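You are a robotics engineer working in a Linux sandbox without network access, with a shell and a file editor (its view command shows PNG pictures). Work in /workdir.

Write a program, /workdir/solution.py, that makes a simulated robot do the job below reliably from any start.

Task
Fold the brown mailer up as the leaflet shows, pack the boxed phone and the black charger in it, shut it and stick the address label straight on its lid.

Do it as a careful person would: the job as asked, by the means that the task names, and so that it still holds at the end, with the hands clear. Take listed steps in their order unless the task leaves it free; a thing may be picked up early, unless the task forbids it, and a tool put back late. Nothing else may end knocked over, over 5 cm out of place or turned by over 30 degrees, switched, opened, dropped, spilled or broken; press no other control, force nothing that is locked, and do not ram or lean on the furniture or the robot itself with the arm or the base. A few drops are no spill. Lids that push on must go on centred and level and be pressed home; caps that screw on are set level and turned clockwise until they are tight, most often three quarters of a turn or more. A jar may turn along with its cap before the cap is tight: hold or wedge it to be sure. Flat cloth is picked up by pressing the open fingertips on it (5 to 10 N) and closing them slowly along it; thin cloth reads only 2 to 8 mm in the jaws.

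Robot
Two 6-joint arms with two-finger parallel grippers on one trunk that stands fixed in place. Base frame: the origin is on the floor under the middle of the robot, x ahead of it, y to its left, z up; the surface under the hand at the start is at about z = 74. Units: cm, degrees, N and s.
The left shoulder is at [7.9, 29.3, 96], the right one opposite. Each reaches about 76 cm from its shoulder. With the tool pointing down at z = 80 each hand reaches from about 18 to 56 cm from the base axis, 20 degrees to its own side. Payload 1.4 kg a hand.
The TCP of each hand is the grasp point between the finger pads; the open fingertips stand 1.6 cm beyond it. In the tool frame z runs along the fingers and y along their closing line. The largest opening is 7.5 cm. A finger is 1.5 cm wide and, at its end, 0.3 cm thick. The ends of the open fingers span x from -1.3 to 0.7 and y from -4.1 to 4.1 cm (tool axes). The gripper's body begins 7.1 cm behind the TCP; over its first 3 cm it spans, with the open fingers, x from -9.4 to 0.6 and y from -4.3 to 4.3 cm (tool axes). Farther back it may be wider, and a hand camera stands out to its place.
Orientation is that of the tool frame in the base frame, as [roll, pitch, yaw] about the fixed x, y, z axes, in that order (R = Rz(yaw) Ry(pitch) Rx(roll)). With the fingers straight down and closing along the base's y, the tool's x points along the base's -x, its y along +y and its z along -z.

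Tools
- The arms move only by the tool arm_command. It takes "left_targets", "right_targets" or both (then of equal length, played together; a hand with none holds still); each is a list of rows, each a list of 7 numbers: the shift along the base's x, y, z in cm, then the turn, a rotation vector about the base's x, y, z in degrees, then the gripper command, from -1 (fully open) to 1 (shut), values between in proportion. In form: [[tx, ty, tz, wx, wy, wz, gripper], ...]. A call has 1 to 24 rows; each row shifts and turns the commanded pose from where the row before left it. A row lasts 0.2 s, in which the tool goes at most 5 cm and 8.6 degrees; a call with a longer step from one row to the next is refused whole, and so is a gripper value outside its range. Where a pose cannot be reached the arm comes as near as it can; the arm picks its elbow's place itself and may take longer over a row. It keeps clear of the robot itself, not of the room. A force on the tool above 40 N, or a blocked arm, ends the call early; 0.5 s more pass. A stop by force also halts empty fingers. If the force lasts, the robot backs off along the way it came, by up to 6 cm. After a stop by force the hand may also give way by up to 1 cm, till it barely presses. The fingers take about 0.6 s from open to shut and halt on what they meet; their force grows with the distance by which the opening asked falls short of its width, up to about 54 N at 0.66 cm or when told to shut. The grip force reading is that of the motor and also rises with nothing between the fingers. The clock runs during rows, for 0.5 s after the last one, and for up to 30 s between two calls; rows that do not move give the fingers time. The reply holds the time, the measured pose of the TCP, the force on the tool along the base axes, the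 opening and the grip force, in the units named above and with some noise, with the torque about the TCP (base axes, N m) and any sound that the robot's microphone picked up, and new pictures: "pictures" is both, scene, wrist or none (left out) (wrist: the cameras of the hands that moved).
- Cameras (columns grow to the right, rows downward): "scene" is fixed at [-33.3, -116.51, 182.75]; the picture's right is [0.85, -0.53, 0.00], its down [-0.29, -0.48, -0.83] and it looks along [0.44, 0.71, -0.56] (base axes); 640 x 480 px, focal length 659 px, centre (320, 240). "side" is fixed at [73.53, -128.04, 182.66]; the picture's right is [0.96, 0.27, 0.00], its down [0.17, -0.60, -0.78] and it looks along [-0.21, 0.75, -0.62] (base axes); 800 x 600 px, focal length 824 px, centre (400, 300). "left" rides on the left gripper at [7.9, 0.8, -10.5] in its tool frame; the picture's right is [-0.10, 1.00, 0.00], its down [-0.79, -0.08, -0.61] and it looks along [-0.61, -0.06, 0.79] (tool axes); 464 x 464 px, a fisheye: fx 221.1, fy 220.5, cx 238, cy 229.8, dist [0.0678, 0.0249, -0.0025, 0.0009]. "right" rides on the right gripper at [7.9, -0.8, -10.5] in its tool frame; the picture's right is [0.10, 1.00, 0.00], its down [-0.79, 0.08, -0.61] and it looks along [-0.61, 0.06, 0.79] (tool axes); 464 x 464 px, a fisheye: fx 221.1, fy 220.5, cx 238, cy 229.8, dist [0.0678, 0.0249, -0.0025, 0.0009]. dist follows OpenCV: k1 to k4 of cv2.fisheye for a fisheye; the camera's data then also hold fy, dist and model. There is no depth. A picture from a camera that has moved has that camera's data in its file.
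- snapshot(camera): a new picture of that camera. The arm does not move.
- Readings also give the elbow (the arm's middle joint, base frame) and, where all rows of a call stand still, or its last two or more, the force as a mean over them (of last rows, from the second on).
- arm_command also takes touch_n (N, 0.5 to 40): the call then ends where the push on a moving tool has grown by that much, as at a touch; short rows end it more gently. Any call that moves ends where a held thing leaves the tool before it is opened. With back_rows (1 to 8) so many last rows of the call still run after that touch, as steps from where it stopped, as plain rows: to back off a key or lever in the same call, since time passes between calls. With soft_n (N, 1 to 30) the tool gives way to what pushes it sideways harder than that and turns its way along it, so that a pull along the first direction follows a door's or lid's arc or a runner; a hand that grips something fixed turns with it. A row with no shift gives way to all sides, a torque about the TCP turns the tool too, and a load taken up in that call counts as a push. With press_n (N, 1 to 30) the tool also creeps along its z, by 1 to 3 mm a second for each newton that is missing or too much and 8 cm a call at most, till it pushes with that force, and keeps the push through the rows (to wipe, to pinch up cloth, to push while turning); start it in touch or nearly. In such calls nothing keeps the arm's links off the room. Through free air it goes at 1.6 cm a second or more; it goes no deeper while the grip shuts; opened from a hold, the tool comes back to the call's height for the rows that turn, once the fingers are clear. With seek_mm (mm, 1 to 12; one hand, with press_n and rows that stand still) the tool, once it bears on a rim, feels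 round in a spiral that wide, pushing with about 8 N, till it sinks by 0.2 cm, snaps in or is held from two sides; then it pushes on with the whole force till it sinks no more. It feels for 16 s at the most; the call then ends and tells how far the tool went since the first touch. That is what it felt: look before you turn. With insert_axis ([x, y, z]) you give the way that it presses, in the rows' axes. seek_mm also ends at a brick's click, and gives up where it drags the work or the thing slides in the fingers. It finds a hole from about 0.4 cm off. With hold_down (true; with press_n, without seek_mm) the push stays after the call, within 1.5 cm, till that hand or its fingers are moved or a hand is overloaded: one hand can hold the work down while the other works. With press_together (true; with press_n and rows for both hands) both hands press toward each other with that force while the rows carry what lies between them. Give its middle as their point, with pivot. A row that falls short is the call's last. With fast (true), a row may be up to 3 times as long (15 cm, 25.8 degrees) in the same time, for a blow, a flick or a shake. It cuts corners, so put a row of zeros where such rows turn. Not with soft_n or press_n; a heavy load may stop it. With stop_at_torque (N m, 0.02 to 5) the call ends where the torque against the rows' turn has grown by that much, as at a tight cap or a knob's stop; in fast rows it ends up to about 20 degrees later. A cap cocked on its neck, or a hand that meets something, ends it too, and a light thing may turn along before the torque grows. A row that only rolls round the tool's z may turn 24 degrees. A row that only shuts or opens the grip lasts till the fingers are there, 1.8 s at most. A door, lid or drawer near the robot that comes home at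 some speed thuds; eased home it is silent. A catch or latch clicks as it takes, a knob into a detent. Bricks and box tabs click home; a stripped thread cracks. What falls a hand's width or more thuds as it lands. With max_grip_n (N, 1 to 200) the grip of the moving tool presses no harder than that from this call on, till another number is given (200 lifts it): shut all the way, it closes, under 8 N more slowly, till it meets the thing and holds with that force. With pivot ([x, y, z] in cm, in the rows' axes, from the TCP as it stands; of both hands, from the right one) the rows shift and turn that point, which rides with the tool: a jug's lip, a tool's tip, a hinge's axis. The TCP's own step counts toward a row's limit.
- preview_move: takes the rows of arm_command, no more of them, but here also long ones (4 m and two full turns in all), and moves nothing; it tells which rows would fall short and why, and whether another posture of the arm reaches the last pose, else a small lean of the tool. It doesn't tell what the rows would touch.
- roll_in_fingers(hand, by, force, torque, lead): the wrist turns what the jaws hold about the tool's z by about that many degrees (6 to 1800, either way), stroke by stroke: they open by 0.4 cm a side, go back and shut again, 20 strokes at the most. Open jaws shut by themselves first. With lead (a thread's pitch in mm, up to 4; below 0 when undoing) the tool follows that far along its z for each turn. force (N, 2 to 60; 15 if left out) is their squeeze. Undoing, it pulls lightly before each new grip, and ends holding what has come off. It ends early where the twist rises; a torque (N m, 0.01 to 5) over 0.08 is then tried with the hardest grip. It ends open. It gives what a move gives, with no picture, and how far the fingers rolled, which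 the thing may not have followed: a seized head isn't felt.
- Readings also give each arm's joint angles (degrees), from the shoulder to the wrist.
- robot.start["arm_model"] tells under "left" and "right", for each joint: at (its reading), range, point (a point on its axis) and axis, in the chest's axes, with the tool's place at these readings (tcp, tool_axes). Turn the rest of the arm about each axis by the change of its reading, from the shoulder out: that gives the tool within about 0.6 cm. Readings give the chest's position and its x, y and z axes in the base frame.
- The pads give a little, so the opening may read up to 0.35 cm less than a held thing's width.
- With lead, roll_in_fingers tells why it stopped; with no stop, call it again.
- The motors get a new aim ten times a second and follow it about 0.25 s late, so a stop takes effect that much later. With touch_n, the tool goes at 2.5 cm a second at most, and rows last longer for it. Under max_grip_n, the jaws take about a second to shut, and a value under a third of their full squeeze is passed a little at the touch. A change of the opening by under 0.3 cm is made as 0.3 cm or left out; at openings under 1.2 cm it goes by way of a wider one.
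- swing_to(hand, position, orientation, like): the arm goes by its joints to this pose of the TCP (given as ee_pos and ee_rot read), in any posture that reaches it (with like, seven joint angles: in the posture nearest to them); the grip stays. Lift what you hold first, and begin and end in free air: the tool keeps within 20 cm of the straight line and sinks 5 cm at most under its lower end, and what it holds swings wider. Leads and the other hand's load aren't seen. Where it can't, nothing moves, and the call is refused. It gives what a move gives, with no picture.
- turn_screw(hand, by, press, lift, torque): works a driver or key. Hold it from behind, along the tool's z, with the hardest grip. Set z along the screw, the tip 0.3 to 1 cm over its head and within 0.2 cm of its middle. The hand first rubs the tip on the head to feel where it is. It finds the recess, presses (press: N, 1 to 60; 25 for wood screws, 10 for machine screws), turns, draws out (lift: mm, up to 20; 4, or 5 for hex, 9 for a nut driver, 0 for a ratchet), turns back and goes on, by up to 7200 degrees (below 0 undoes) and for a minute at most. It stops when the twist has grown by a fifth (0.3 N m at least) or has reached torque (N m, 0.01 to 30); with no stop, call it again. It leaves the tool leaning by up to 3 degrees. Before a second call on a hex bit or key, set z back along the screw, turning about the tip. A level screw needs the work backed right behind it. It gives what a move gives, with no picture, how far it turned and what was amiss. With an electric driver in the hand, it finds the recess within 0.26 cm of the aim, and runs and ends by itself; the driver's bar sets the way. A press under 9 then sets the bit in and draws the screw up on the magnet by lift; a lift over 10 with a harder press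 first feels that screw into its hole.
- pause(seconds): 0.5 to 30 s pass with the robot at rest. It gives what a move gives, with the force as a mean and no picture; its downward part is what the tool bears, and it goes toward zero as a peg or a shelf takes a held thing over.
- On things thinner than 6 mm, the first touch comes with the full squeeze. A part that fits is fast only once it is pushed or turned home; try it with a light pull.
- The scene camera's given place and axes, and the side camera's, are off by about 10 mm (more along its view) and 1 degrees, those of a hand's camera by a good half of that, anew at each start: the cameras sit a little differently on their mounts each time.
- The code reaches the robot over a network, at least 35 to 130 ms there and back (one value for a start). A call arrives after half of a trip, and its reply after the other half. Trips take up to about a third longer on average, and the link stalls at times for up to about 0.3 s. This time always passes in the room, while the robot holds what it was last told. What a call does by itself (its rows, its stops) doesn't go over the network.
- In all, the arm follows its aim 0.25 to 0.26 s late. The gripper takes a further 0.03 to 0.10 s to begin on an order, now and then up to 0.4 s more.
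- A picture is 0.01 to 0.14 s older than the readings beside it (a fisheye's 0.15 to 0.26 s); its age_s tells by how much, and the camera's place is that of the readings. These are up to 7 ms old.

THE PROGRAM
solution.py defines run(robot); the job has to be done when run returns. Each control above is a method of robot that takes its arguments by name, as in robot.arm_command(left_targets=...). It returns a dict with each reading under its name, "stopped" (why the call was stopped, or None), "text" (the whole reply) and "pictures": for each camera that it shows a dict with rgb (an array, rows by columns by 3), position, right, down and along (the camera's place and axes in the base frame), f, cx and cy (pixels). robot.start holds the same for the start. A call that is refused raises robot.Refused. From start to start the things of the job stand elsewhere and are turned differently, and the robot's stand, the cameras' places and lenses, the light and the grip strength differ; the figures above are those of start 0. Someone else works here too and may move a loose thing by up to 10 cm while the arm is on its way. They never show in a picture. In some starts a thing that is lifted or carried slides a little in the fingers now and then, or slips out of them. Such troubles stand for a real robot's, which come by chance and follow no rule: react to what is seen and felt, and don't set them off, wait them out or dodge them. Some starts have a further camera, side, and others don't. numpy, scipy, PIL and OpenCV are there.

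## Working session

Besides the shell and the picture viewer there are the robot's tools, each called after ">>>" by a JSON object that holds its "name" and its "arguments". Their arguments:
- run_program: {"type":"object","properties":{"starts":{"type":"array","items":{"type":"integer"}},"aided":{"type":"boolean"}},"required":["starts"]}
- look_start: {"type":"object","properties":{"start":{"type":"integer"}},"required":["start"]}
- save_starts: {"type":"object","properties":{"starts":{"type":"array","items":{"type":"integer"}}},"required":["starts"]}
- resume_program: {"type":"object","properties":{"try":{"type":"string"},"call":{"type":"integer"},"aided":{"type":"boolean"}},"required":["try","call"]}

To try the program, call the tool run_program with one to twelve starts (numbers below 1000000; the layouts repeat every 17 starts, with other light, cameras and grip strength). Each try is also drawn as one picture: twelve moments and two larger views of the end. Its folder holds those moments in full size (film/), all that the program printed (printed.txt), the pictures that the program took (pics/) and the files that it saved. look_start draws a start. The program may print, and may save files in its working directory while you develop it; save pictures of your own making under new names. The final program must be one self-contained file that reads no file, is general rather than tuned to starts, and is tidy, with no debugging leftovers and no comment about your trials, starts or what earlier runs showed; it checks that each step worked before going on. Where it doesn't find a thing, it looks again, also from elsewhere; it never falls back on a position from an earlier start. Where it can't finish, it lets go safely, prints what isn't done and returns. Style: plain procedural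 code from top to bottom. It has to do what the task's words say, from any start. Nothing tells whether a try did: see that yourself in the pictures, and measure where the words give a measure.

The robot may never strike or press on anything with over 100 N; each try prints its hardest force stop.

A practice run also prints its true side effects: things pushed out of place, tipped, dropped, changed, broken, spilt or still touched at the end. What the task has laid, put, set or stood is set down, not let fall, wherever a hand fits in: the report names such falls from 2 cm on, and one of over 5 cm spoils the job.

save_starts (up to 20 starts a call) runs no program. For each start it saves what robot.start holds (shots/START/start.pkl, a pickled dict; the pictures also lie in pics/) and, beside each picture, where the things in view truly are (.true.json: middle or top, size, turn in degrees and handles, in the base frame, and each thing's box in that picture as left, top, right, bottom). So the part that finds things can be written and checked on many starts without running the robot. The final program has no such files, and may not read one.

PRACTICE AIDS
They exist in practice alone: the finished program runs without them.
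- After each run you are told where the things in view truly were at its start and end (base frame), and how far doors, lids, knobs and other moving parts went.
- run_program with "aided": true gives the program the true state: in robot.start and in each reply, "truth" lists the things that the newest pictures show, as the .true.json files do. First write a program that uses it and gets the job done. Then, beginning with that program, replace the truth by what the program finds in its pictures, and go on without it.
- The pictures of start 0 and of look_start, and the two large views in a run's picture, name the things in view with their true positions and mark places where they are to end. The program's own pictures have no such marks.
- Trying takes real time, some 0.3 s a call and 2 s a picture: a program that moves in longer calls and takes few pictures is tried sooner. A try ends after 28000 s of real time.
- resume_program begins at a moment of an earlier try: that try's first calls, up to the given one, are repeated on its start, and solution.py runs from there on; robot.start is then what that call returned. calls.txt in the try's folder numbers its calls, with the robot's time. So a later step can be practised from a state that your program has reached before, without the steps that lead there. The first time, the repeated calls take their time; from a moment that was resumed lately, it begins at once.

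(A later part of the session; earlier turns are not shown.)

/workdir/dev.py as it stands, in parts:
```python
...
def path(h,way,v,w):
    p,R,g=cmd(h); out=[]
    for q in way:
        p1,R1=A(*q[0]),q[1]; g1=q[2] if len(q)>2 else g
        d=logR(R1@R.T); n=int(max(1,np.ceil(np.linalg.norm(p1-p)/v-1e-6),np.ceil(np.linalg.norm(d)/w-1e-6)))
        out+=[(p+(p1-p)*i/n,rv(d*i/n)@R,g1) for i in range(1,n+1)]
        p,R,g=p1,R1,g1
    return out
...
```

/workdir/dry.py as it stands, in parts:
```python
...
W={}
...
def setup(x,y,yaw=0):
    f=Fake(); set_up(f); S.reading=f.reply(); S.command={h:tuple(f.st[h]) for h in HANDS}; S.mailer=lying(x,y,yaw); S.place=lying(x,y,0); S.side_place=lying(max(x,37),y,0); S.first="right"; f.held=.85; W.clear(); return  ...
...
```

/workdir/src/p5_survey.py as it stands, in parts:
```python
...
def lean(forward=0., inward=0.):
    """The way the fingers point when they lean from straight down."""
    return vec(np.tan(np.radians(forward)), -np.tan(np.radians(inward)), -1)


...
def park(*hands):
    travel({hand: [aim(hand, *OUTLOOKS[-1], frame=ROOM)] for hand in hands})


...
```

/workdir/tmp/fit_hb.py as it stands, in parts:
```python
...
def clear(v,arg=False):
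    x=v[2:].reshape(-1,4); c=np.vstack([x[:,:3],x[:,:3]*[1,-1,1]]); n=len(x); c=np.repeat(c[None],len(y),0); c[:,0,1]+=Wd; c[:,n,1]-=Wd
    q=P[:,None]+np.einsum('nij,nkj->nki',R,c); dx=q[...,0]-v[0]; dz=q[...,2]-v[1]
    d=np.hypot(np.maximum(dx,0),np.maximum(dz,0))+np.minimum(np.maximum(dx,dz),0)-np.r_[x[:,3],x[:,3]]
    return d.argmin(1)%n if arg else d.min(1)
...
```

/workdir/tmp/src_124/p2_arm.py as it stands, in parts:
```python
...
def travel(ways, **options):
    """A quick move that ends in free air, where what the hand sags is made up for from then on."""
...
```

```bash
cd /workdir; cat src/p8_pack.py src/p8b_label.py
```

```text
from p7_fold import *


# ---------------------------------------------------------------- packing

def pack(name):
    """Carries the thing low and wide round the lid's wing and lays it in the box, the charger on the phone.
    The hand leans away from the upright lid."""
    def pose(u, v, height, opening=0., forward=10.):
        return aim('right', (u, v, height + 0.93), lean(forward, tilt), OUT, opening)

    width = SIZE[name][1]
    floor = CARD + width * 0.08 + (SIZE['phone'][2] if name == 'charger' else 0)
    park('left')
    if not find_grasp(name, PACKING_TILTS):
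        set_aside(name)
    grasp = pick(name, PACKING_TILTS)
    tilt, outward = grasp[1], -S.mailer.axes[:, 1] * max(26 - fingertip('right')[1], 0)
    carry(shifted(grasp_pose(S.things[name], grasp, 0), outward), pose(-1, 26, 0, forward=0))
    S.things[name] = lying(*true_pose('right')[0][:2], 90)
    if holding(name):
        go('right', pose(-1.5, 21, 10), pose(-0.5, 0, 10), rest=1)
    if not holding(name):
        raise Trouble(f'the {name} slipped from the fingers')
    go('right', pose(0.3, 0, 6.5), pose(0.9, 0, floor + 0.8), pose(0.9, 0, floor), speed=1.2, rest=2)
    S.carried = None
    grip('right', width + 0.6)
    go('right', pose(0.2, 0, 7, width + 0.6), pose(-1.5, 0, 11, width + 0.6), speed=2)


def packed(name):
    """Looks inside the box for a patch of the phone's white or of the charger's black."""
    def patch_inside(view):
        light, brown, _ = view.tones.transpose(2, 0, 1)
        black = ramp(light, -0.35, -0.55) * ramp(brown, -0.2, -0.35) * ramp(brown, -1.4, -1.2)
        shade = patches(view)[1] if name == 'phone' else black
        return cv2.blur(sample(shade * view.open, project(view, inside)), (12, 12))[6:-6, 6:-6].max()

    look()
    u, v = np.mgrid[-5:5:0.25, -8.5:8.5:0.25]
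    inside = S.mailer.origin + np.dstack([u, v, np.full_like(u, 2.5)]) @ S.mailer.axes.T
    return max(map(patch_inside, S.views)) > 0.55


# ---------------------------------------------------------------- shutting the lid

def lid_tilt():
    return fold('back') + fold('lid') - 90


def on_lid(lid, along, off=0., v=0.):
    return vec(DEPTH, v, HEIGHT + CARD / 2) + rot_y(-lid) @ (off, 0, along)


def on_flap(lid, flap, along, off=0., v=0.):
    return on_lid(lid, LID_LENGTH, 0, v) + rot_y(-lid - flap) @ (off, 0, along)


def flap_pose(hand, lid, flap, opening=0., push=0., v=4.8):
    """Jaws round the flap, from over its free edge."""
    return aim(hand, on_flap(lid, flap, 2.8, 0, v), rot_y(-lid - flap) @ lean(0, 30), OUT, opening,
               force=rot_y(-lid) @ -UP * push)


def take_flap(hand):
    lid, flap = lid_tilt(), fold('flap')
    travel({hand: [flap_pose(hand, lid, flap + 5, 5, v=v) for v in (22, 4.8)]})
    grip(hand, 0, max_grip_n=200)
    if read_opening(hand) < 0.08:
        raise Trouble('the flap is not in the fingers')
    go(hand, flap_pose(hand, lid, flap + 5, push=4), speed=1, rest=1)


def fold_wing(hand):
    """The near finger sweeps the wing round, and the jaws pinch it flat on the lid."""
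    def pose(angle, opening, push=0., radius=3.7, gap=0.7):
        c, s = cos_sin(angle)
        point = on_lid(lid, 5.85, 0.2 - radius * s + gap * c, WING_V + radius * c + gap * s)
        return aim(hand, point, lean(0, 58), OUT, opening, FRONT, vec(-c, -s, 0) * push)

    lid, start = lid_tilt(), max(fold(hand + ' wing'), 0)
    take_flap(OTHER[hand])
    sweep = [(angle, np.interp(angle, (0, 20, 60, 80, 100, 120, 165), (2, 3, 6.5, 7, 7, 6, 2)),
              np.interp(angle, (0, 20, 100, 120, 165), (0, 1.5, 3, 3, 0))) for angle in np.linspace(start, 165, 11)]
    outside = pose(*sweep[0][:2], radius=8, gap=2.5)
    travel({hand: [above(outside, 6), outside, pose(*sweep[0][:2], gap=2.5)]})
    go(hand, *[pose(*step) for step in sweep], speed=0.9, rest=1, max_grip_n=200)
    go(hand, aim(hand, on_lid(lid, 5.85, v=5), lean(0, 58), OUT), speed=0.5, rest=4)
    go(hand, pose(165, 2), pose(140, 4.5), pose(120, 6.5), pose(90, OPEN), pose(70, OPEN), pose(60, OPEN, radius=8), speed=1.5)
    let_go(OTHER[hand])


def wing_stands(hand):
    name = hand + ' wing'
    return look([{name: 92}], {name: (0, 110), 'lid': (-10, 20)})[name] > 88


def straddle(lid, flap, tilt, along=4.2, gap=0.15, slack=0.):
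    """The near fingertip on the flap and the far one, but for some slack, on the back of the lid."""
    span = (along * cos_sin(min(180 - flap, 90))[1] + CARD) / cos_sin(lid - tilt)[0]
    return aim('right', on_flap(lid, flap, along, gap), lean(tilt, 22), OUT, min(span + slack, OPEN), FRONT)


def follow(hand, way):
    """Leads the fingertips through the poses one by one, making up for what they have lagged so far."""
    lead = 0
    for pose in way:
        go(hand, shifted(pose, lead), speed=1, rest=1)
        p, R = read_pose(hand)
        lead = np.clip(lead + 0.7 * (pose[0] - p + (pose[1] - R)[:, 2] * TIP), -2, 2)


def fold_flap():
    """Turns the flap in the jaws, no further than needed: its spring is what will keep the lid shut."""
    lid, flap = lid_tilt(), fold('flap')
    take_flap('right')
    for angles, push in ((np.linspace((lid, flap), (-10, 94), 11), 4), (np.linspace((-10, 94), (-2, 50), 6), 2)):
        go('right', *[flap_pose('right', *pair, push=push) for pair in angles[1:]], rest=1)
    let_go('right')


def flap_folded():
    return look([{'flap': 45}], {'flap': (0, 80), 'lid': (-10, 20)})['flap'] > 30


def tuck_flap():
    """The jaws straddle the flap's crease and squeeze the flap in while they bring the lid down.
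    The far finger then holds the lid while the flap is let out against the front wall."""
    def holding_lid(angle, opening):
        return aim('right', on_lid(angle, 6, 0.3), lean(15, 22), OUT, opening, BACK)

    lid, flap = lid_tilt(), fold('flap')
    ready = straddle(lid, flap, 12 + 0.25 * lid, gap=1.5, slack=2.5)
    travel({'right': [shifted(ready, vec(-3, -6, 1)), ready]})
    lid = np.clip(lid, 5, 42)
    way = [straddle(lid, angle, 8 + 0.25 * lid, slack=2.5 * ramp(angle, 115, 80)) for angle in (70, 90, 106)]
    way += [straddle(angle, 117, 8 + 0.25 * angle) for angle in np.linspace(lid, 42, 2 + int(42 - lid) // 10)[1:]]
    way += [straddle(48, 124, 21), straddle(55, 126, 25), straddle(63, 126, 28, 3.8), straddle(71, 118, 28, 3.1)]
    follow('right', way + [holding_lid(77, 5.5), holding_lid(82, 7)])
    go('right', holding_lid(70, 7), holding_lid(45, 7), speed=1)


def flap_tucked():
    folds = look([{'lid': 70, 'flap': 104}, {'lid': 38, 'flap': 58}], {'lid': (20, 92), 'flap': (40, 112)})
    return folds['lid'] > 58 and folds['flap'] + folds['lid'] > 158


def shut_lid():
    def pose(lid, push=0.):
        return aim('right', on_lid(lid, 8.5, 0.3), lean(15, 22), OUT, force=-UP * push)

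    lid = lid_tilt()
    travel({'right': [above(pose(lid - 15), 6), pose(lid - 15)]})
    go('right', pose(lid), pose((lid + 90) / 2, 2), pose(90, 4), pose(90, 9), speed=0.7, rest=2)
    go('right', pose(90), pose(70), speed=0.7)


def lid_shut():
    look([{'lid': 91, 'flap': 88}], {'lid': (60, 96)})
    return lid_tilt() > 84
from p8_pack import *


# ---------------------------------------------------------------- the label
# The label's near end sticks out from the feeder. The left hand takes it there, with the fingers
# lying along the label, and can lay it down only while they point to the right of straight ahead.

TAB = 3.07
HINGE = TAB - SIZE['label'][0] / 2
LAYING_HEADING, FLATTEST = -27, 28  # of the fingers, in degrees from straight ahead and from level


def label_pose(label, opening=0., ahead=0., lift=0., twist=0.):
    """The left fingertips on the label's near end, which they bend up."""
    camera, turn, tilt = S.label_grasp
    c, s = cos_sin(tilt)
    point = label.origin + label.axes @ (HINGE - 1.5 * c + ahead, -2, 1.5 * s + lift)
    R = label.axes @ rot_x(twist) @ rot_y(tilt) @ rot_z(turn) @ tool_axes(BACK, camera)
    return goal('left', point, R, opening, give=4)


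def room_left(command):
    """How far the left hand keeps from its joints' limits, the stand and the wall at the bench's end."""
    q = inverse('left', *command[:2], np.zeros(3))[0] + S.error['left'][:6]
    low, high = S.arm['left'].limits
    wall = table_grid(0, 1.)[0, S.wood[20:60].sum(0) > 12, 1].max() - 1
    reach = max((command[0] + GRIPPER[:, :3] @ command[1].T)[:, 1] + GRIPPER[:, 3])
    return min(min(q - low) / 3, min(high - q) / 3, stand_gap(command), wall - reach)


def choose_label_grasp():
    """(side of the camera, turn, tilt) of the grasp that leaves the arm the most room."""
    label, merits = S.things['label'], {}
    for S.label_grasp in product((IN, OUT), (0, 8, 15, 22, 30), (38, 45, 52)):
        try:
            room = min(room_left(label_pose(label, ahead=-3)), room_left(label_pose(label, lift=1, twist=-16)))
        except Trouble:
            continue
        merits[S.label_grasp] = min(room, 4) - 0.08 * abs(S.label_grasp[1] - 15) - 0.08 * S.label_grasp[2]
    if not merits:
        raise Trouble('the label lies out of reach')
    S.label_grasp = max(merits, key=merits.get)


def turn_box():
    """Both hands squeeze the box by its sides and slide it to where the label can be laid on it."""
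    def squeeze(gap, push=0.):
        return {hand: [aim(hand, (0, WIDTH + 0.4 + gap, 3.3), lean(15 - 0.6 * side * heading(S.mailer.axes), 32),
                           force=vec(0, -push, 0))] for hand, side in SIDE.items()}

    spot('label', 'left')
    choose_label_grasp()
    start = vec(*S.mailer.origin[:2], heading(S.mailer.axes))
    end = vec(44, np.clip(start[1] + 3, -6, 3), LAYING_HEADING - S.label_grasp[1])
    travel({hand: [above(pose, 10), pose] for hand, (pose,) in squeeze(2.5).items()})
    move(squeeze(0), speed=1)
    for pose in np.linspace(start, end, 9):
        S.mailer.origin, S.mailer.axes = vec(*pose[:2], TABLE), rot_z(pose[2])
        move(squeeze(0, 7), speed=1, turn=4)
    move(squeeze(2.5), speed=1)


def box_turned():
    return lid_shut() and abs(heading(S.mailer.axes) + S.label_grasp[1] - LAYING_HEADING) < 10


def take_label():
    """Pinches the label's free end and peels it off the feeder with a twist."""
    label = spot('label', 'left')
    for _ in range(4):
        choose_label_grasp()
        travel({'left': [label_pose(label, 4.5, -1, 10), label_pose(label, 4.5, -3, 3)]})
        seen = find('label', photograph('left'))
        if seen.score < SURE['label']:
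            rise('left', height=20)
            seen = spot('label', 'left')
        change = np.linalg.norm(seen.origin - label.origin)
        label = S.things['label'] = seen
        if change < 1.5 and true_pose('left')[0][2] < TABLE + 15:
            break
    travel({'left': [label_pose(label, 4.5, -3, -0.4)]})
    go('left', label_pose(label, 4.5, 0, -0.4), speed=1, rest=1)
    grip('left', 0, max_grip_n=200)
    for twist in (-4, -8, -12, -16):
        go('left', label_pose(label, 0, 0.1, 0.8, twist), speed=0.7, rest=1)
    go('left', label_pose(label, 0, 0.3, 3, -8), label_pose(label, 0, 0.3, 8), speed=1.5)


def over_lid(u, v, height, push=0.):
    return aim('right', (u, v, HEIGHT + height), lean(-4, 18), OUT, force=-UP * push)


def lid_face(view):
    """The middle of the lid's top, as this very picture shows it."""
    box, _ = fit_mailer([view], S.mailer, vec(0.6, 0.6, 0.4, 1.5, 1.5, 2), np.full(6, 1e-3), {'lid': 1.5, 'back': 1.5})
    if box.match < 0.4:
        raise Trouble('the lid was not found')
    R, t = (frames[NAMES.index('lid')] for frames in panel_frames(box.origin, box.axes, box.folds))
    return SimpleNamespace(origin=t + R @ (LID_U + LID_LENGTH / 2, 0, -CARD / 2), axes=R @ rot_y(180))


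def see_label(guess, bends, droops=(0,)):
    """The label near a guess, or None. Its near end is bent up by one of the bends, and its far end
    hangs lower than the guess by one of the droops, in degrees."""
    view, (length, width, _), fits = photograph('right'), SIZE['label'], []
    white = patches(view)[1]
    for (c, s), droop, u, v in product(map(cos_sin, bends), droops, (0, -1, 1), (0, -1.2, 1.2)):
        corners = np.array([(x, y, z) for y in (-width / 2, width / 2)
                            for x, z in ((HINGE - TAB * c, TAB * s), (HINGE, 0), (length / 2, 0))])
        start = SimpleNamespace(origin=guess.origin + guess.axes @ (u, v, -droop / 30), axes=guess.axes @ rot_y(droop))
        fits.append(fit_outline(view, white, corners, start, vec(1, 1, 0.7, 4, 6, 5)))
    return max((fit for fit in fits if fit.match > 0.42), key=lambda fit: fit.match, default=None)


def see_held_label(guess, droops=(0,)):
    return see_label(guess, S.label_grasp[2] - vec(0, 10, 20), droops)


def off_lid(height):
    """The label's place, or one above it."""
    return SimpleNamespace(origin=S.lid.origin + S.lid.axes @ (0, -1, height), axes=S.lid.axes)


def label_taken():
    """Brings the label over the lid, where the right camera can tell how it hangs."""
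    waiting = moved(S.mailer, S.mailer.axes[:2, 1] * 12)
    travel({'left': [label_pose(waiting, lift=HEIGHT + 9)]})
    travel({'right': [over_lid(1.8, 0, 13), over_lid(1.8, 0, 9.5)]})
    S.lid = lid_face(photograph('right'))
    travel({'left': [label_pose(waiting, lift=HEIGHT + 6), label_pose(off_lid(5.5))]})
    S.label = see_held_label(off_lid(5.2), (2, 14, 26))
    return S.label is not None


def lay_label():
    """The right camera guides the label onto the lid. The right fingertips then pin it there,
    for its glue holds on to the left hand's lower finger."""
    if S.label is None and not label_taken():
        raise Trouble('the label is not in the fingers')
    label, S.label = S.label, None
    for clearance in [1.7] + [0.7] * 7:
        height = clearance + SIZE['label'][0] / 2 * max(-label.axes[2, 0], 0)
        shift = (off_lid(height).origin - label.origin) @ S.lid.axes
        turn = rotvec(label.axes.T @ S.lid.axes)
        if (abs(shift) < (0.15, 0.6, 0.4)).all() and abs(turn[2]) < 1:
            break
        steepness = np.degrees(np.arcsin(-true_pose('left')[1][2, 2]))
        turn[1] = min(max(turn[1] + 4, FLATTEST - steepness), 0)
        shift, turn = S.lid.axes @ (shift * (0.8, 0.8, 0.9)), S.lid.axes @ (turn * (0.6, 0.8, 0.8))
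        go('left', shifted(turned(S.command['left'], label.origin, turn), shift), speed=1, rest=2)
        label = see_held_label(SimpleNamespace(origin=label.origin + shift, axes=rot(turn) @ label.axes))
        if label is None:
            raise Trouble('the label was lost from sight')
    go('left', above(S.command['left'], S.lid.origin[2] - label.origin[2]), speed=0.4, rest=1)
    go('right', over_lid(1.8, -1, 1.5), over_lid(1.8, -1, 0), over_lid(1.8, -1, 0, 9), speed=0.6, rest=3)
    grip('left', 1.5)
    go('left', shifted(S.command['left'], S.lid.axes[:, 0] * -3), speed=0.5, rest=1)
    go('left', shifted(S.command['left'], S.lid.axes[:, 0] * -1 + UP * 7), speed=1.5)
    go('right', over_lid(1.8, -1, 0), over_lid(1.8, -1, 3), speed=1.5)


def label_on_lid():
    travel({'left': [aim('left', *OUTLOOKS[-1], frame=ROOM)], 'right': [over_lid(0, 0, 9)]})
    S.lid = lid_face(photograph('right'))
    return see_label(off_lid(0), (0, 12, 24))


def press_label():
    for u, v in ((0, -1), (-3, -1), (-3, 2), (2.5, 2), (2.5, -4), (-3, -4)):
        go('right', over_lid(u, v, 2), over_lid(u, v, 0), over_lid(u, v, 0, 8), speed=1, rest=2)
        go('right', over_lid(u, v, 0), over_lid(u, v, 2), speed=1.5)


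def label_straight():
    label = label_on_lid()
    return label and abs(heading(S.lid.axes.T @ label.axes)) < 6 and lid_shut()
```

```bash
cd /workdir; cat dry.py; cat tmp/l.sh tmp/g.sh; ls runs | tail -30; df -h /workdir | tail -1
```

```text
# offline reach / hand-hand check: python dry.py FIRST LAST  x,y ...
import sys,os,pickle,traceback
sys.path[:0]=['/workdir']; os.makedirs('/tmp/dry',exist_ok=True); os.chdir('/tmp/dry')
from harness import *
import p2_arm
from scipy.spatial.transform import Rotation as Rot
X=np.array([[0,.3,1,.7],[-1,.7,-2,1.3],[-3,1,-5,2],[7.9,0,-10.5,2.5],[-7.5,2.5,-8.5,2],[-1,2.5,-8.5,2],[-3,0,-13,3.5],[-3,0,-18,3.5],[-8,0,-12,2.5],[3,0,-13,1.5],[-3,0,-23,3.5]],float)
C=np.vstack([X[:,:3],X[:,:3]*[1,-1,1]]); RR=np.r_[X[:,3],X[:,3]]
def balls(p,R,w):
    c=C.copy(); c[:3,1]+=w/2; c[len(X):len(X)+3,1]-=w/2; return p+c@R.T
W={}
def warn(kind,val):
    fr=[x for x in traceback.extract_stack() if re.search('src/p[6-9]',x.filename) and x.name[0]!='<' and x.name not in('pose','carry_out')]
    k=(f'{fr[-1].name}:{fr[-1].lineno}',kind); W[k]=max(W.get(k,-99),round(float(val),1))
class Fake:
    Refused=Trouble
    def __init__(f):
        st=pickle.load(open('/workdir/shots/0/start.pkl','rb')); f.start=st
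        f.st={h:[vec(35,17*SIDE[h],95),tool_axes(lean(),FRONT),0.] for h in HANDS}; f.q={}
    def reply(f):
        r={'time':0,'stopped':None,'text':'','heard':'click, click'}
        for h in HANDS:
            p,R,w=f.st[h]; r.update({h+'_ee_pos':p,h+'_ee_rot':Rot.from_matrix(R).as_euler('xyz',degrees=True),h+'_contact_force':[0,0,0],h+'_gripper_width':max(w,getattr(f,'held',0)),h+'_joint angles':np.insert(f.q.get(h,S.arm[h].zero),2,0)})
        return r
    def pause(f,**k): return f.reply()
    def arm_command(f,**k):
        for i in range(max(len(k.get(h+'_targets',[])) for h in HANDS)):
            for h in HANDS:
                if h+'_targets' in k or h not in f.q:
                    r=k.get(h+'_targets',[[0]*6+[1]]*24)[i]; p,R,g=f.st[h]; f.st[h]=[p+r[:3],rot(r[3:6])@R,(1-r[6])*3.75]
                    f.q[h],e,a=real_inverse(h,*f.st[h][:2],np.zeros(3))
                    if a>2 or e>.3: warn(h[0]+' rowreach',a+10*e)
                    lo=(balls(*f.st[h])[:,2]-RR)[np.arange(22)%11>2].min()-74
                    if lo<0: warn(h[0]+' low',-lo)
            d=(np.linalg.norm(balls(*f.st['left'])[:,None]-balls(*f.st['right'])[None],axis=-1)-RR[:,None]-RR).min()
            if d<.6: warn('hands',.6-d)
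            for h in HANDS:
                P=forward(h,f.q[h])[2]; L=np.array([P[2]+(P[3]-P[2])*t for t in np.linspace(0,1,7)]+[P[4]]); g=OTHER[h]
                P=forward(g,f.q[g])[2]; B=np.vstack([balls(*f.st[g]),[P[2]+(P[3]-P[2])*t for t in np.linspace(0,1,7)],[P[4]]])
                e=(np.linalg.norm(L[:,None]-B[None],axis=-1)-4-np.r_[RR,[4]*8]).min()
                if e<3: warn('arms',3-e)
                P=forward(h,f.q[h])[2]; c=f.st[h][0]+GRIPPER[:,:3]@f.st[h][1].T; d=P[2]-P[1]; t=np.clip((c-P[1])@d/(d@d),0,1)
                e=(np.linalg.norm(c-P[1]-t[:,None]*d,axis=1)-GRIPPER[:,3]-3.8).min()
                if e<1.5: warn(h[0]+' upperarm',1.5-e)
        return f.reply()
real_inverse=p2_arm.inverse; real_off=p2_arm.off_the_stand
def inv(h,*a):
    q,e,l=real_inverse(h,*a)
    if l>1: warn(h[0]+' lean',l)
    return q,e,l
def off(c):
    o=real_off(c)
    if apart(c,o)[1]>1: warn('stand',apart(c,o)[1])
    return o
patch('inverse',inv); patch('off_the_stand',off); patch('photograph',lambda h:None)
def loc(views,ms,unsure):
    m=ms[0]
    m.match=1
    if 'base' in unsure and m.folds.get('back',0)<30: m.folds.update(base=17,back=0)
    return m
patch('locate',loc)
def setup(x,y,yaw=0):
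    f=Fake(); set_up(f); S.reading=f.reply(); S.command={h:tuple(f.st[h]) for h in HANDS}; S.mailer=lying(x,y,yaw); S.place=lying(x,y,0); S.side_place=lying(max(x,37),y,0); S.first="right"; f.held=.85; W.clear(); return f
if __name__=='__main__':
  for a in sys.argv[3:]:
    setup(*map(float,a.split(','))); i0=int(sys.argv[1])
    if i0>5: S.mailer.folds.update(base=17,back=0,front=85*(i0>7))
    for name,act,check in M.STEPS[i0:int(sys.argv[2])+1]:
        try: act(); check()
        except Trouble as e: print(a,name,'TROUBLE',e)
    print(a,'; '.join(f'{k[0]} {k[1]} {v}' for k,v in W.items()))
#!/bin/bash
# compact log summary: l.sh RUNprefix
for d in /workdir/runs/$1*; do echo "-- $(basename $d)"; grep -E '^==|LOOK|rouble|TROUBLE|STOP|SHORT|NOTE' $d/log.txt | sed 's/  */ /g' | cut -c1-${2:-230}; done
#!/bin/bash
# g.sh RUN from to : compact film log
sed 's/  */ /g; s/\[ /[/g; s/ [a-z_]*:[0-9]*>/ /; s/(row [0-9]*: the arm would/(/' /workdir/runs/$1*/log.txt | sed -n ${2:-1},${3:-999}p | cut -c1-${4:-220}
114_start109
115_start103
116_start102
117_start102
118_start102
119_start109
120_start109
121_start109
122_start109
123_start104
124_start110
124_start113
124_start114
124_start115
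124_start117
124_start119
124_start121
124_start122
124_start123
124_start125
124_start126
124_start133
125_start123
126_start123
127_start123
128_start109
129_start109
130_start109
131_start109
132_start109
/dev/vda        252G  6.8G   75G   9% /
```

```bash
cd /workdir; cat > tmp/dspot.py <<'EOF'
import sys; sys.path.insert(0,'/workdir'); sys.argv=sys.argv[:1]
from dry import *
for hand in HANDS:
    bad=[]
    for x in (30,35,40,46,52):
        for y in (14,22,30,40):
            setup(36,0)
            try:
                park(*HANDS); W.clear()
                travel({hand: [aim(hand, (x, y, 20), lean(max(10, 1.15 * x - 30), 0), frame=ROOM)]})
            except Exception as e: 
                if not isinstance(e,IndexError): bad.append((x,y,str(e)))
                else: bad.append((x,y,'warn'))
    print(hand,bad)
EOF
python tmp/dspot.py
cat > solution.py <<'EOF'
import sys; sys.path.insert(0,'/workdir')
import harness
def run(robot):
    harness.run(robot)
EOF
rm -rf tmp/src_133; cp -r src tmp/src_133
```

```text
left []
right []
```

>>> {"name": "run_program", "arguments": {"starts": [136,137,138,139,140,141,142,145,146,148,150,152], "aided": true}}

```text
start 136: the program ran to its end; ended at 812 s after 503 calls; force stops 0; side effects: none; picture: runs/133_start136/film.png
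truly, at the start (base frame, cm): brown mailer middle [36.8, 4.6, 74.1], turned -67.0 degrees; boxed phone middle [41.8, -31.6, 74.8], turned -22.0 degrees; brown mailer inside top [37.1, 4.8, 74.3], turned -67.0 degrees; black charger middle [25.6, -16.5, 75.0], turned -101.0 degrees; address label middle [35.1, 44.9, 81.5], turned -98.0 degrees; brown mailer right front ear middle [33.5, -9.6, 74.1], turned to -0.0 degrees (shut 90.0, open 0.0); brown mailer left outer wall middle [31.7, 16.7, 74.1], turned to -0.0 degrees (shut 90.0, open 0.0); brown mailer left wall top middle [30.3, 20.0, 74.1], turned to 0.0 degrees (shut 90.0, open 0.0); brown mailer left front ear middle [24.3, 12.3, 74.1], turned to -0.0 degrees (shut 90.0, open 0.0); brown mailer left inner wall middle [29.0, 23.3, 74.1], turned to 0.0 degrees (shut 90.0, open 0.0); brown mailer right outer wall middle [41.8, -7.5, 74.1], turned to -0.0 degrees (shut 90.0, open 0.0); brown mailer right wall top middle [43.2, -10.8, 74.1], turned to 0.0 degrees (shut 90.0, open 0.0); brown mailer right inner wall middle [44.6, -14.0, 74.1], turned to 0.0 degrees (shut 90.0, open 0.0); brown mailer front wall middle [28.8, 1.3, 74.1], turned to 0.0 degrees (shut 90.0, open 0.0); brown mailer left back ear middle [40.0, 18.9, 74.1], turned to 0.0 degrees (shut 90.0, open 0.0); brown mailer back wall middle [44.8, 8.0, 74.1], turned to -0.0 degrees (shut 90.0, open 0.0)
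truly, at the end (base frame, cm): brown mailer middle [43.6, 2.4, 74.1], turned -128.0 degrees; boxed phone middle [44.1, 1.9, 75.1], turned 52.0 degrees; brown mailer inside top [43.9, 2.2, 74.3], turned -128.0 degrees; black charger middle [42.8, 1.2, 77.0], turned -130.0 degrees; address label middle [43.4, 1.0, 80.6], turned -134.0 degrees; brown mailer right wall top middle [37.7, -5.1, 80.7], turned to 81.7 degrees (shut 90.0, open 0.0); brown mailer right back ear middle [40.0, -6.9, 77.2], turned to 89.5 degrees (shut 90.0, open 0.0); brown mailer right lid wing middle [38.4, -4.5, 78.0], turned to 92.6 degrees (shut 90.0, open 0.0); brown mailer right outer wall middle [37.5, -5.4, 77.4], turned to 89.6 degrees (shut 90.0, open 0.0); brown mailer right inner wall middle [37.9, -4.8, 77.6], turned to 97.6 degrees (shut 90.0, open 0.0); brown mailer right front ear middle [35.3, -3.2, 77.3], turned to 89.5 degrees (shut 90.0, open 0.0); brown mailer left wall top middle [49.4, 9.9, 80.7], turned to 81.5 degrees (shut 90.0, open 0.0); brown mailer left front ear middle [47.0, 11.8, 77.3], turned to 89.5 degrees (shut 90.0, open 0.0); brown mailer front wall middle [39.3, 5.7, 77.4], turned to 89.3 degrees (shut 90.0, open 0.0); brown mailer lid middle [43.6, 2.4, 80.4], turned to 91.5 degrees (shut 90.0, open 0.0); brown mailer tuck flap middle [39.5, 5.6, 77.3], turned to 88.1 degrees (shut 90.0, open 0.0)
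truly, parts that move: brown mailer right front ear turns from 90 (shut) to 0 (open) degrees: -0 at the start, -76.2 to 172 on the way, 89.5 at the end; brown mailer left outer wall turns from 90 (shut) to 0 (open) degrees: -0 at the start, -0.4 to 90.4 on the way, 89.6 at the end; brown mailer left wall top turns from 90 (shut) to 0 (open) degrees: 0 at the start, 0 to 98.5 on the way, 81.5 at the end; brown mailer left front ear turns from 90 (shut) to 0 (open) degrees: -0 at the start, -76.2 to 172.1 on the way, 89.5 at the end; brown mailer left inner wall turns from 90 (shut) to 0 (open) degrees: 0 at the start, 0 to 106.9 on the way, 97.8 at the end; brown mailer right outer wall turns from 90 (shut) to 0 (open) degrees: -0 at the start, -1.3 to 90.4 on the way, 89.6 at the end; brown mailer right wall top turns from 90 (shut) to 0 (open) degrees: 0 at the start, 0 to 97.8 on the way, 81.7 at the end; brown mailer right inner wall turns from 90 (shut) to 0 (open) degrees: 0 at the start, 0 to 109.7 on the way, 97.6 at the end
Trouble trying to lay the label on the lid: the label was lost from sight
Trouble trying to lay the label on the lid: the label is not in the fingers
end press the label on straight M(43.6,2.4,-38,t0) lid=None L[43.4, 1.0, 80.6] rel[ 0.7 -1.2] yaw-6 t3 z[80.4, 80.9] fd[38.7, 44.4, 77.7]

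start 137: the program ran to its end; ended at 931 s after 531 calls; force stops 0; side effects: none; picture: runs/133_start137/film.png
truly, at the start (base frame, cm): brown mailer middle [42.8, -1.6, 74.1], turned -113.0 degrees; boxed phone middle [70.6, -26.2, 74.8], turned -13.0 degrees; brown mailer inside top [43.2, -1.8, 74.3], turned -113.0 degrees; black charger middle [51.1, -29.2, 75.0], turned -120.0 degrees; address label middle [57.8, 30.5, 81.5], turned -52.0 degrees; brown mailer right inner wall middle [34.9, -20.2, 74.1], turned to 0.0 degrees (shut 90.0, open 0.0); brown mailer right wall top middle [36.2, -17.0, 74.1], turned to 0.0 degrees (shut 90.0, open 0.0); brown mailer left front ear middle [39.7, 12.7, 74.1], turned to -0.0 degrees (shut 90.0, open 0.0); brown mailer right outer wall middle [37.7, -13.7, 74.1], turned to -0.0 degrees (shut 90.0, open 0.0); brown mailer front wall middle [34.9, 1.8, 74.1], turned to 0.0 degrees (shut 90.0, open 0.0); brown mailer right front ear middle [30.3, -9.2, 74.1], turned to -0.0 degrees (shut 90.0, open 0.0); brown mailer right back ear middle [46.0, -15.9, 74.1], turned to 0.0 degrees (shut 90.0, open 0.0); brown mailer left outer wall middle [48.0, 10.4, 74.1], turned to -0.0 degrees (shut 90.0, open 0.0); brown mailer left wall top middle [49.4, 13.7, 74.1], turned to 0.0 degrees (shut 90.0, open 0.0); brown mailer left inner wall middle [50.8, 16.9, 74.1], turned to 0.0 degrees (shut 90.0, open 0.0); brown mailer right lid wing middle [54.2, -18.6, 74.1], turned to 0.0 degrees (shut 90.0, open 0.0)
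truly, at the end (base frame, cm): brown mailer middle [44.7, 1.8, 74.1], turned -131.0 degrees; boxed phone middle [45.6, 1.4, 75.1], turned 49.0 degrees; brown mailer inside top [45.0, 1.5, 74.3], turned -131.0 degrees; black charger middle [44.4, 1.3, 77.0], turned -133.0 degrees; address label middle [43.9, 0.7, 80.6], turned -135.0 degrees; brown mailer right wall top middle [38.5, -5.4, 80.7], turned to 80.9 degrees (shut 90.0, open 0.0); brown mailer right back ear middle [40.7, -7.3, 77.2], turned to 89.5 degrees (shut 90.0, open 0.0); brown mailer right lid wing middle [39.2, -4.8, 78.0], turned to 92.9 degrees (shut 90.0, open 0.0); brown mailer right outer wall middle [38.2, -5.7, 77.4], turned to 89.6 degrees (shut 90.0, open 0.0); brown mailer right inner wall middle [38.7, -5.1, 77.6], turned to 98.3 degrees (shut 90.0, open 0.0); brown mailer right front ear middle [36.1, -3.4, 77.3], turned to 89.5 degrees (shut 90.0, open 0.0); brown mailer left wall top middle [50.9, 9.0, 80.7], turned to 81.0 degrees (shut 90.0, open 0.0); brown mailer left front ear middle [48.6, 11.0, 77.3], turned to 89.5 degrees (shut 90.0, open 0.0); brown mailer front wall middle [40.6, 5.3, 77.4], turned to 89.2 degrees (shut 90.0, open 0.0); brown mailer tuck flap middle [40.8, 5.1, 77.3], turned to 88.2 degrees (shut 90.0, open 0.0); brown mailer lid middle [44.7, 1.8, 80.4], turned to 91.4 degrees (shut 90.0, open 0.0)
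truly, parts that move: brown mailer right inner wall turns from 90 (shut) to 0 (open) degrees: 0 at the start, 0 to 111.2 on the way, 98.3 at the end; brown mailer right wall top turns from 90 (shut) to 0 (open) degrees: 0 at the start, -0.1 to 96.7 on the way, 80.9 at the end; brown mailer left front ear turns from 90 (shut) to 0 (open) degrees: -0 at the start, -68.3 to 172 on the way, 89.5 at the end; brown mailer right outer wall turns from 90 (shut) to 0 (open) degrees: -0 at the start, -0.5 to 90.4 on the way, 89.6 at the end; brown mailer front wall turns from 90 (shut) to 0 (open) degrees: 0 at the start, 0 to 158.8 on the way, 89.2 at the end; brown mailer right front ear turns from 90 (shut) to 0 (open) degrees: -0 at the start, -68.3 to 172.1 on the way, 89.5 at the end; brown mailer right back ear turns from 90 (shut) to 0 (open) degrees: 0 at the start, 0 to 172 on the way, 89.5 at the end; brown mailer left outer wall turns from 90 (shut) to 0 (open) degrees: -0 at the start, -0 to 90.4 on the way, 89.6 at the end
end press the label on straight M(44.7,1.8,-41,t0) lid=None L[43.9, 0.7, 80.6] rel[ 0.1 -1.4] yaw-4 t3 z[80.4, 80.8] fd[60.7, 32.7, 77.7]

start 138: the program ran to its end; ended at 796 s after 484 calls; force stops 0; side effects: none; picture: runs/133_start138/film.png
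truly, at the start (base frame, cm): brown mailer middle [29.8, 4.7, 74.1], turned -93.0 degrees; boxed phone middle [43.1, -32.0, 74.8], turned 93.0 degrees; brown mailer inside top [30.2, 4.7, 74.3], turned -93.0 degrees; black charger middle [24.7, -30.6, 75.0], turned 38.0 degrees; address label middle [39.6, 27.2, 81.5], turned -55.0 degrees; brown mailer right inner wall middle [28.8, -15.5, 74.1], turned to 0.0 degrees (shut 90.0, open 0.0); brown mailer right wall top middle [29.0, -12.0, 74.1], turned to 0.0 degrees (shut 90.0, open 0.0); brown mailer right back ear middle [37.7, -7.6, 74.1], turned to 0.0 degrees (shut 90.0, open 0.0); brown mailer right outer wall middle [29.2, -8.4, 74.1], turned to -0.0 degrees (shut 90.0, open 0.0); brown mailer left outer wall middle [30.4, 17.8, 74.1], turned to -0.0 degrees (shut 90.0, open 0.0); brown mailer left back ear middle [38.8, 16.2, 74.1], turned to 0.0 degrees (shut 90.0, open 0.0); brown mailer left wall top middle [30.5, 21.4, 74.1], turned to 0.0 degrees (shut 90.0, open 0.0); brown mailer back wall middle [38.4, 4.3, 74.1], turned to -0.0 degrees (shut 90.0, open 0.0); brown mailer left front ear middle [21.8, 17.0, 74.1], turned to -0.0 degrees (shut 90.0, open 0.0); brown mailer right lid wing middle [46.4, -7.2, 74.1], turned to 0.0 degrees (shut 90.0, open 0.0); brown mailer front wall middle [21.1, 5.1, 74.1], turned to 0.0 degrees (shut 90.0, open 0.0)
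truly, at the end (base frame, cm): brown mailer middle [43.0, -2.5, 74.1], turned -129.0 degrees; boxed phone middle [43.6, -2.6, 75.1], turned 51.0 degrees; brown mailer inside top [43.3, -2.8, 74.3], turned -129.0 degrees; black charger middle [43.7, -1.9, 77.0], turned 48.0 degrees; address label middle [42.4, -3.1, 80.6], turned -128.0 degrees; brown mailer right wall top middle [36.9, -9.9, 80.7], turned to 81.2 degrees (shut 90.0, open 0.0); brown mailer right back ear middle [39.2, -11.7, 77.2], turned to 89.5 degrees (shut 90.0, open 0.0); brown mailer right lid wing middle [37.6, -9.2, 78.0], turned to 92.6 degrees (shut 90.0, open 0.0); brown mailer right outer wall middle [36.7, -10.1, 77.4], turned to 89.6 degrees (shut 90.0, open 0.0); brown mailer right inner wall middle [37.2, -9.6, 77.6], turned to 98.1 degrees (shut 90.0, open 0.0); brown mailer left wall top middle [49.0, 4.8, 80.7], turned to 80.9 degrees (shut 90.0, open 0.0); brown mailer right front ear middle [34.6, -7.9, 77.3], turned to 89.5 degrees (shut 90.0, open 0.0); brown mailer left front ear middle [46.6, 6.8, 77.3], turned to 89.5 degrees (shut 90.0, open 0.0); brown mailer front wall middle [38.8, 0.9, 77.4], turned to 89.3 degrees (shut 90.0, open 0.0); brown mailer tuck flap middle [39.0, 0.7, 77.3], turned to 88.2 degrees (shut 90.0, open 0.0); brown mailer lid middle [43.0, -2.5, 80.4], turned to 91.4 degrees (shut 90.0, open 0.0)
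truly, parts that move: brown mailer right inner wall turns from 90 (shut) to 0 (open) degrees: 0 at the start, 0 to 110.8 on the way, 98.1 at the end; brown mailer right wall top turns from 90 (shut) to 0 (open) degrees: 0 at the start, 0 to 98 on the way, 81.2 at the end; brown mailer right back ear turns from 90 (shut) to 0 (open) degrees: 0 at the start, 0 to 172 on the way, 89.5 at the end; brown mailer right outer wall turns from 90 (shut) to 0 (open) degrees: -0 at the start, -0.2 to 90.4 on the way, 89.6 at the end; brown mailer left outer wall turns from 90 (shut) to 0 (open) degrees: -0 at the start, -0.3 to 90.4 on the way, 89.6 at the end; brown mailer left back ear turns from 90 (shut) to 0 (open) degrees: 0 at the start, 0 to 172 on the way, 89.5 at the end; brown mailer left wall top turns from 90 (shut) to 0 (open) degrees: 0 at the start, 0 to 98.9 on the way, 80.9 at the end; brown mailer back wall turns from 90 (shut) to 0 (open) degrees: -0 at the start, -0.7 to 91.2 on the way, 91.1 at the end
end press the label on straight M(43.0,-2.5,-39,t0) lid=None L[42.4, -3.1, 80.6] rel[-0.1 -0.8] yaw1 t3 z[80.4, 80.8] fd[42.6, 29.3, 77.7]

start 139: the program ran to its end; ended at 817 s after 476 calls; force stops 0; side effects: none; picture: runs/133_start139/film.png
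truly, at the start (base frame, cm): brown mailer middle [29.4, 2.7, 74.1], turned -102.0 degrees; boxed phone middle [33.7, -42.2, 75.0], turned -68.0 degrees; brown mailer inside top [29.8, 2.6, 74.3], turned -102.0 degrees; black charger middle [33.6, -27.9, 75.0], turned 81.0 degrees; address label middle [50.4, 32.7, 81.5], turned -66.0 degrees; brown mailer right inner wall middle [25.2, -17.0, 74.1], turned to 0.0 degrees (shut 90.0, open 0.0); brown mailer front wall middle [21.0, 4.5, 74.1], turned to 0.0 degrees (shut 90.0, open 0.0); brown mailer right wall top middle [25.9, -13.6, 74.1], turned to 0.0 degrees (shut 90.0, open 0.0); brown mailer right back ear middle [35.2, -10.7, 74.1], turned to 0.0 degrees (shut 90.0, open 0.0); brown mailer right outer wall middle [26.7, -10.1, 74.1], turned to -0.0 degrees (shut 90.0, open 0.0); brown mailer back wall middle [37.9, 0.9, 74.1], turned to -0.0 degrees (shut 90.0, open 0.0); brown mailer left front ear middle [23.5, 16.1, 74.1], turned to -0.0 degrees (shut 90.0, open 0.0); brown mailer left outer wall middle [32.1, 15.5, 74.1], turned to -0.0 degrees (shut 90.0, open 0.0); brown mailer right front ear middle [18.6, -7.1, 74.1], turned to -0.0 degrees (shut 90.0, open 0.0); brown mailer right lid wing middle [43.9, -11.7, 74.1], turned to 0.0 degrees (shut 90.0, open 0.0); brown mailer left wall top middle [32.9, 19.0, 74.1], turned to 0.0 degrees (shut 90.0, open 0.0)
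truly, at the end (base frame, cm): brown mailer middle [42.9, 2.2, 74.1], turned -129.0 degrees; boxed phone middle [43.6, 1.8, 75.1], turned 50.0 degrees; brown mailer inside top [43.2, 2.0, 74.3], turned -129.0 degrees; black charger middle [43.4, 2.4, 77.0], turned 49.0 degrees; address label middle [42.3, 1.5, 80.6], turned -128.0 degrees; brown mailer right wall top middle [36.8, -5.1, 80.7], turned to 81.4 degrees (shut 90.0, open 0.0); brown mailer right back ear middle [39.1, -7.0, 77.2], turned to 89.5 degrees (shut 90.0, open 0.0); brown mailer right lid wing middle [37.6, -4.5, 78.0], turned to 93.2 degrees (shut 90.0, open 0.0); brown mailer right outer wall middle [36.6, -5.4, 77.4], turned to 89.6 degrees (shut 90.0, open 0.0); brown mailer right inner wall middle [37.1, -4.8, 77.6], turned to 97.8 degrees (shut 90.0, open 0.0); brown mailer left wall top middle [48.9, 9.6, 80.7], turned to 80.6 degrees (shut 90.0, open 0.0); brown mailer left front ear middle [46.6, 11.5, 77.3], turned to 89.5 degrees (shut 90.0, open 0.0); brown mailer front wall middle [38.7, 5.7, 77.4], turned to 89.3 degrees (shut 90.0, open 0.0); brown mailer tuck flap middle [38.9, 5.5, 77.3], turned to 88.2 degrees (shut 90.0, open 0.0); brown mailer lid middle [42.9, 2.2, 80.4], turned to 91.4 degrees (shut 90.0, open 0.0); brown mailer left lid wing middle [48.5, 8.8, 78.0], turned to 92.9 degrees (shut 90.0, open 0.0)
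truly, parts that move: brown mailer right inner wall turns from 90 (shut) to 0 (open) degrees: 0 at the start, 0 to 109.8 on the way, 97.8 at the end; brown mailer front wall turns from 90 (shut) to 0 (open) degrees: 0 at the start, 0 to 160.7 on the way, 89.3 at the end; brown mailer right wall top turns from 90 (shut) to 0 (open) degrees: 0 at the start, 0 to 98.7 on the way, 81.4 at the end; brown mailer right back ear turns from 90 (shut) to 0 (open) degrees: 0 at the start, 0 to 172 on the way, 89.5 at the end; brown mailer right outer wall turns from 90 (shut) to 0 (open) degrees: -0 at the start, -0.5 to 90.4 on the way, 89.6 at the end; brown mailer back wall turns from 90 (shut) to 0 (open) degrees: -0 at the start, -0.1 to 91.2 on the way, 91.1 at the end; brown mailer left front ear turns from 90 (shut) to 0 (open) degrees: -0 at the start, -76.2 to 172.1 on the way, 89.5 at the end; brown mailer left outer wall turns from 90 (shut) to 0 (open) degrees: -0 at the start, -0.2 to 90.4 on the way, 89.6 at the end
end press the label on straight M(42.9,2.2,-39,t0) lid=None L[42.3, 1.5, 80.6] rel[-0.  -0.9] yaw1 t3 z[80.4, 80.8] fd[53.8, 34.2, 77.7]

start 140: the program ran to its end; ended at 881 s after 494 calls; force stops 0; side effects: none; picture: runs/133_start140/film.png
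truly, at the start (base frame, cm): brown mailer middle [25.9, 9.7, 74.1], turned -110.0 degrees; boxed phone middle [54.1, -16.9, 74.8], turned 173.0 degrees; brown mailer inside top [26.3, 9.6, 74.3], turned -110.0 degrees; black charger middle [34.3, -19.4, 75.0], turned 178.0 degrees; address label middle [46.2, 37.6, 81.5], turned -73.0 degrees; brown mailer left back ear middle [37.9, 18.1, 74.1], turned to 0.0 degrees (shut 90.0, open 0.0); brown mailer left outer wall middle [30.3, 22.1, 74.1], turned to -0.0 degrees (shut 90.0, open 0.0); brown mailer left wall top middle [31.5, 25.4, 74.1], turned to 0.0 degrees (shut 90.0, open 0.0); brown mailer left inner wall middle [32.7, 28.8, 74.1], turned to 0.0 degrees (shut 90.0, open 0.0); brown mailer left lid wing middle [45.8, 14.4, 74.1], turned to 0.0 degrees (shut 90.0, open 0.0); brown mailer left front ear middle [21.9, 23.8, 74.1], turned to -0.0 degrees (shut 90.0, open 0.0); brown mailer right back ear middle [29.9, -4.3, 74.1], turned to 0.0 degrees (shut 90.0, open 0.0); brown mailer back wall middle [34.1, 6.8, 74.1], turned to -0.0 degrees (shut 90.0, open 0.0); brown mailer right outer wall middle [21.5, -2.6, 74.1], turned to -0.0 degrees (shut 90.0, open 0.0); brown mailer right wall top middle [20.3, -6.0, 74.1], turned to 0.0 degrees (shut 90.0, open 0.0); brown mailer right inner wall middle [19.1, -9.3, 74.1], turned to 0.0 degrees (shut 90.0, open 0.0)
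truly, at the end (base frame, cm): brown mailer middle [44.7, 2.3, 74.1], turned -129.0 degrees; boxed phone middle [45.4, 1.7, 75.1], turned -128.0 degrees; black charger middle [44.6, 1.2, 77.0], turned -129.0 degrees; address label middle [44.3, 1.7, 80.6], turned -127.0 degrees; brown mailer right wall top middle [38.8, -5.2, 80.7], turned to 81.2 degrees (shut 90.0, open 0.0); brown mailer right lid wing middle [39.5, -4.5, 78.0], turned to 93.0 degrees (shut 90.0, open 0.0); brown mailer right outer wall middle [38.6, -5.4, 77.4], turned to 89.6 degrees (shut 90.0, open 0.0); brown mailer right inner wall middle [39.0, -4.9, 77.6], turned to 98.1 degrees (shut 90.0, open 0.0); brown mailer right front ear middle [36.4, -3.3, 77.3], turned to 89.5 degrees (shut 90.0, open 0.0); brown mailer left wall top middle [50.7, 9.7, 80.7], turned to 80.4 degrees (shut 90.0, open 0.0); brown mailer left front ear middle [48.3, 11.6, 77.3], turned to 89.5 degrees (shut 90.0, open 0.0); brown mailer front wall middle [40.5, 5.7, 77.4], turned to 89.3 degrees (shut 90.0, open 0.0); brown mailer tuck flap middle [40.7, 5.5, 77.3], turned to 88.2 degrees (shut 90.0, open 0.0); brown mailer lid middle [44.7, 2.3, 80.4], turned to 91.4 degrees (shut 90.0, open 0.0); brown mailer left inner wall middle [50.4, 9.4, 77.6], turned to 98.9 degrees (shut 90.0, open 0.0); brown mailer left outer wall middle [50.9, 10.0, 77.4], turned to 89.6 degrees (shut 90.0, open 0.0)
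truly, parts that move: brown mailer left back ear turns from 90 (shut) to 0 (open) degrees: 0 at the start, 0 to 172 on the way, 89.5 at the end; brown mailer left outer wall turns from 90 (shut) to 0 (open) degrees: -0 at the start, -0.8 to 90.4 on the way, 89.6 at the end; brown mailer left wall top turns from 90 (shut) to 0 (open) degrees: 0 at the start, 0 to 99.1 on the way, 80.4 at the end; brown mailer left inner wall turns from 90 (shut) to 0 (open) degrees: 0 at the start, 0 to 110.5 on the way, 98.9 at the end; brown mailer left lid wing turns from 90 (shut) to 0 (open) degrees: 0 at the start, 0 to 172 on the way, 92.6 at the end; brown mailer left front ear turns from 90 (shut) to 0 (open) degrees: -0 at the start, -75.6 to 172.1 on the way, 89.5 at the end; brown mailer right back ear turns from 90 (shut) to 0 (open) degrees: 0 at the start, 0 to 172 on the way, 89.5 at the end; brown mailer back wall turns from 90 (shut) to 0 (open) degrees: -0 at the start, -0.2 to 91.2 on the way, 91.1 at the end
end press the label on straight M(44.7,2.3,-39,t0) lid=None L[44.3, 1.7, 80.6] rel[ 0.1 -0.7] yaw2 t3 z[80.4, 80.8] fd[49.7, 38.7, 77.7]

start 141: the program ran to its end; ended at 801 s after 487 calls; force stops 0; side effects: none; picture: runs/133_start141/film.png
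truly, at the start (base frame, cm): brown mailer middle [27.6, 0.3, 74.1], turned -62.0 degrees; boxed phone middle [51.7, -22.3, 74.8], turned -48.0 degrees; brown mailer inside top [28.0, 0.5, 74.3], turned -62.0 degrees; black charger middle [30.5, -30.1, 75.0], turned -158.0 degrees; address label middle [37.4, 39.1, 81.5], turned -80.0 degrees; brown mailer right wall top middle [35.4, -14.5, 74.1], turned to 0.0 degrees (shut 90.0, open 0.0); brown mailer right inner wall middle [37.0, -17.6, 74.1], turned to 0.0 degrees (shut 90.0, open 0.0); brown mailer right outer wall middle [33.7, -11.3, 74.1], turned to -0.0 degrees (shut 90.0, open 0.0); brown mailer right front ear middle [25.6, -14.2, 74.1], turned to -0.0 degrees (shut 90.0, open 0.0); brown mailer right back ear middle [40.7, -6.3, 74.1], turned to 0.0 degrees (shut 90.0, open 0.0); brown mailer left outer wall middle [21.5, 11.8, 74.1], turned to -0.0 degrees (shut 90.0, open 0.0); brown mailer left back ear middle [29.6, 14.7, 74.1], turned to 0.0 degrees (shut 90.0, open 0.0); brown mailer left wall top middle [19.8, 15.0, 74.1], turned to 0.0 degrees (shut 90.0, open 0.0); brown mailer back wall middle [35.3, 4.3, 74.1], turned to -0.0 degrees (shut 90.0, open 0.0); brown mailer left front ear middle [14.5, 6.8, 74.1], turned to -0.0 degrees (shut 90.0, open 0.0); brown mailer left inner wall middle [18.2, 18.1, 74.1], turned to 0.0 degrees (shut 90.0, open 0.0)
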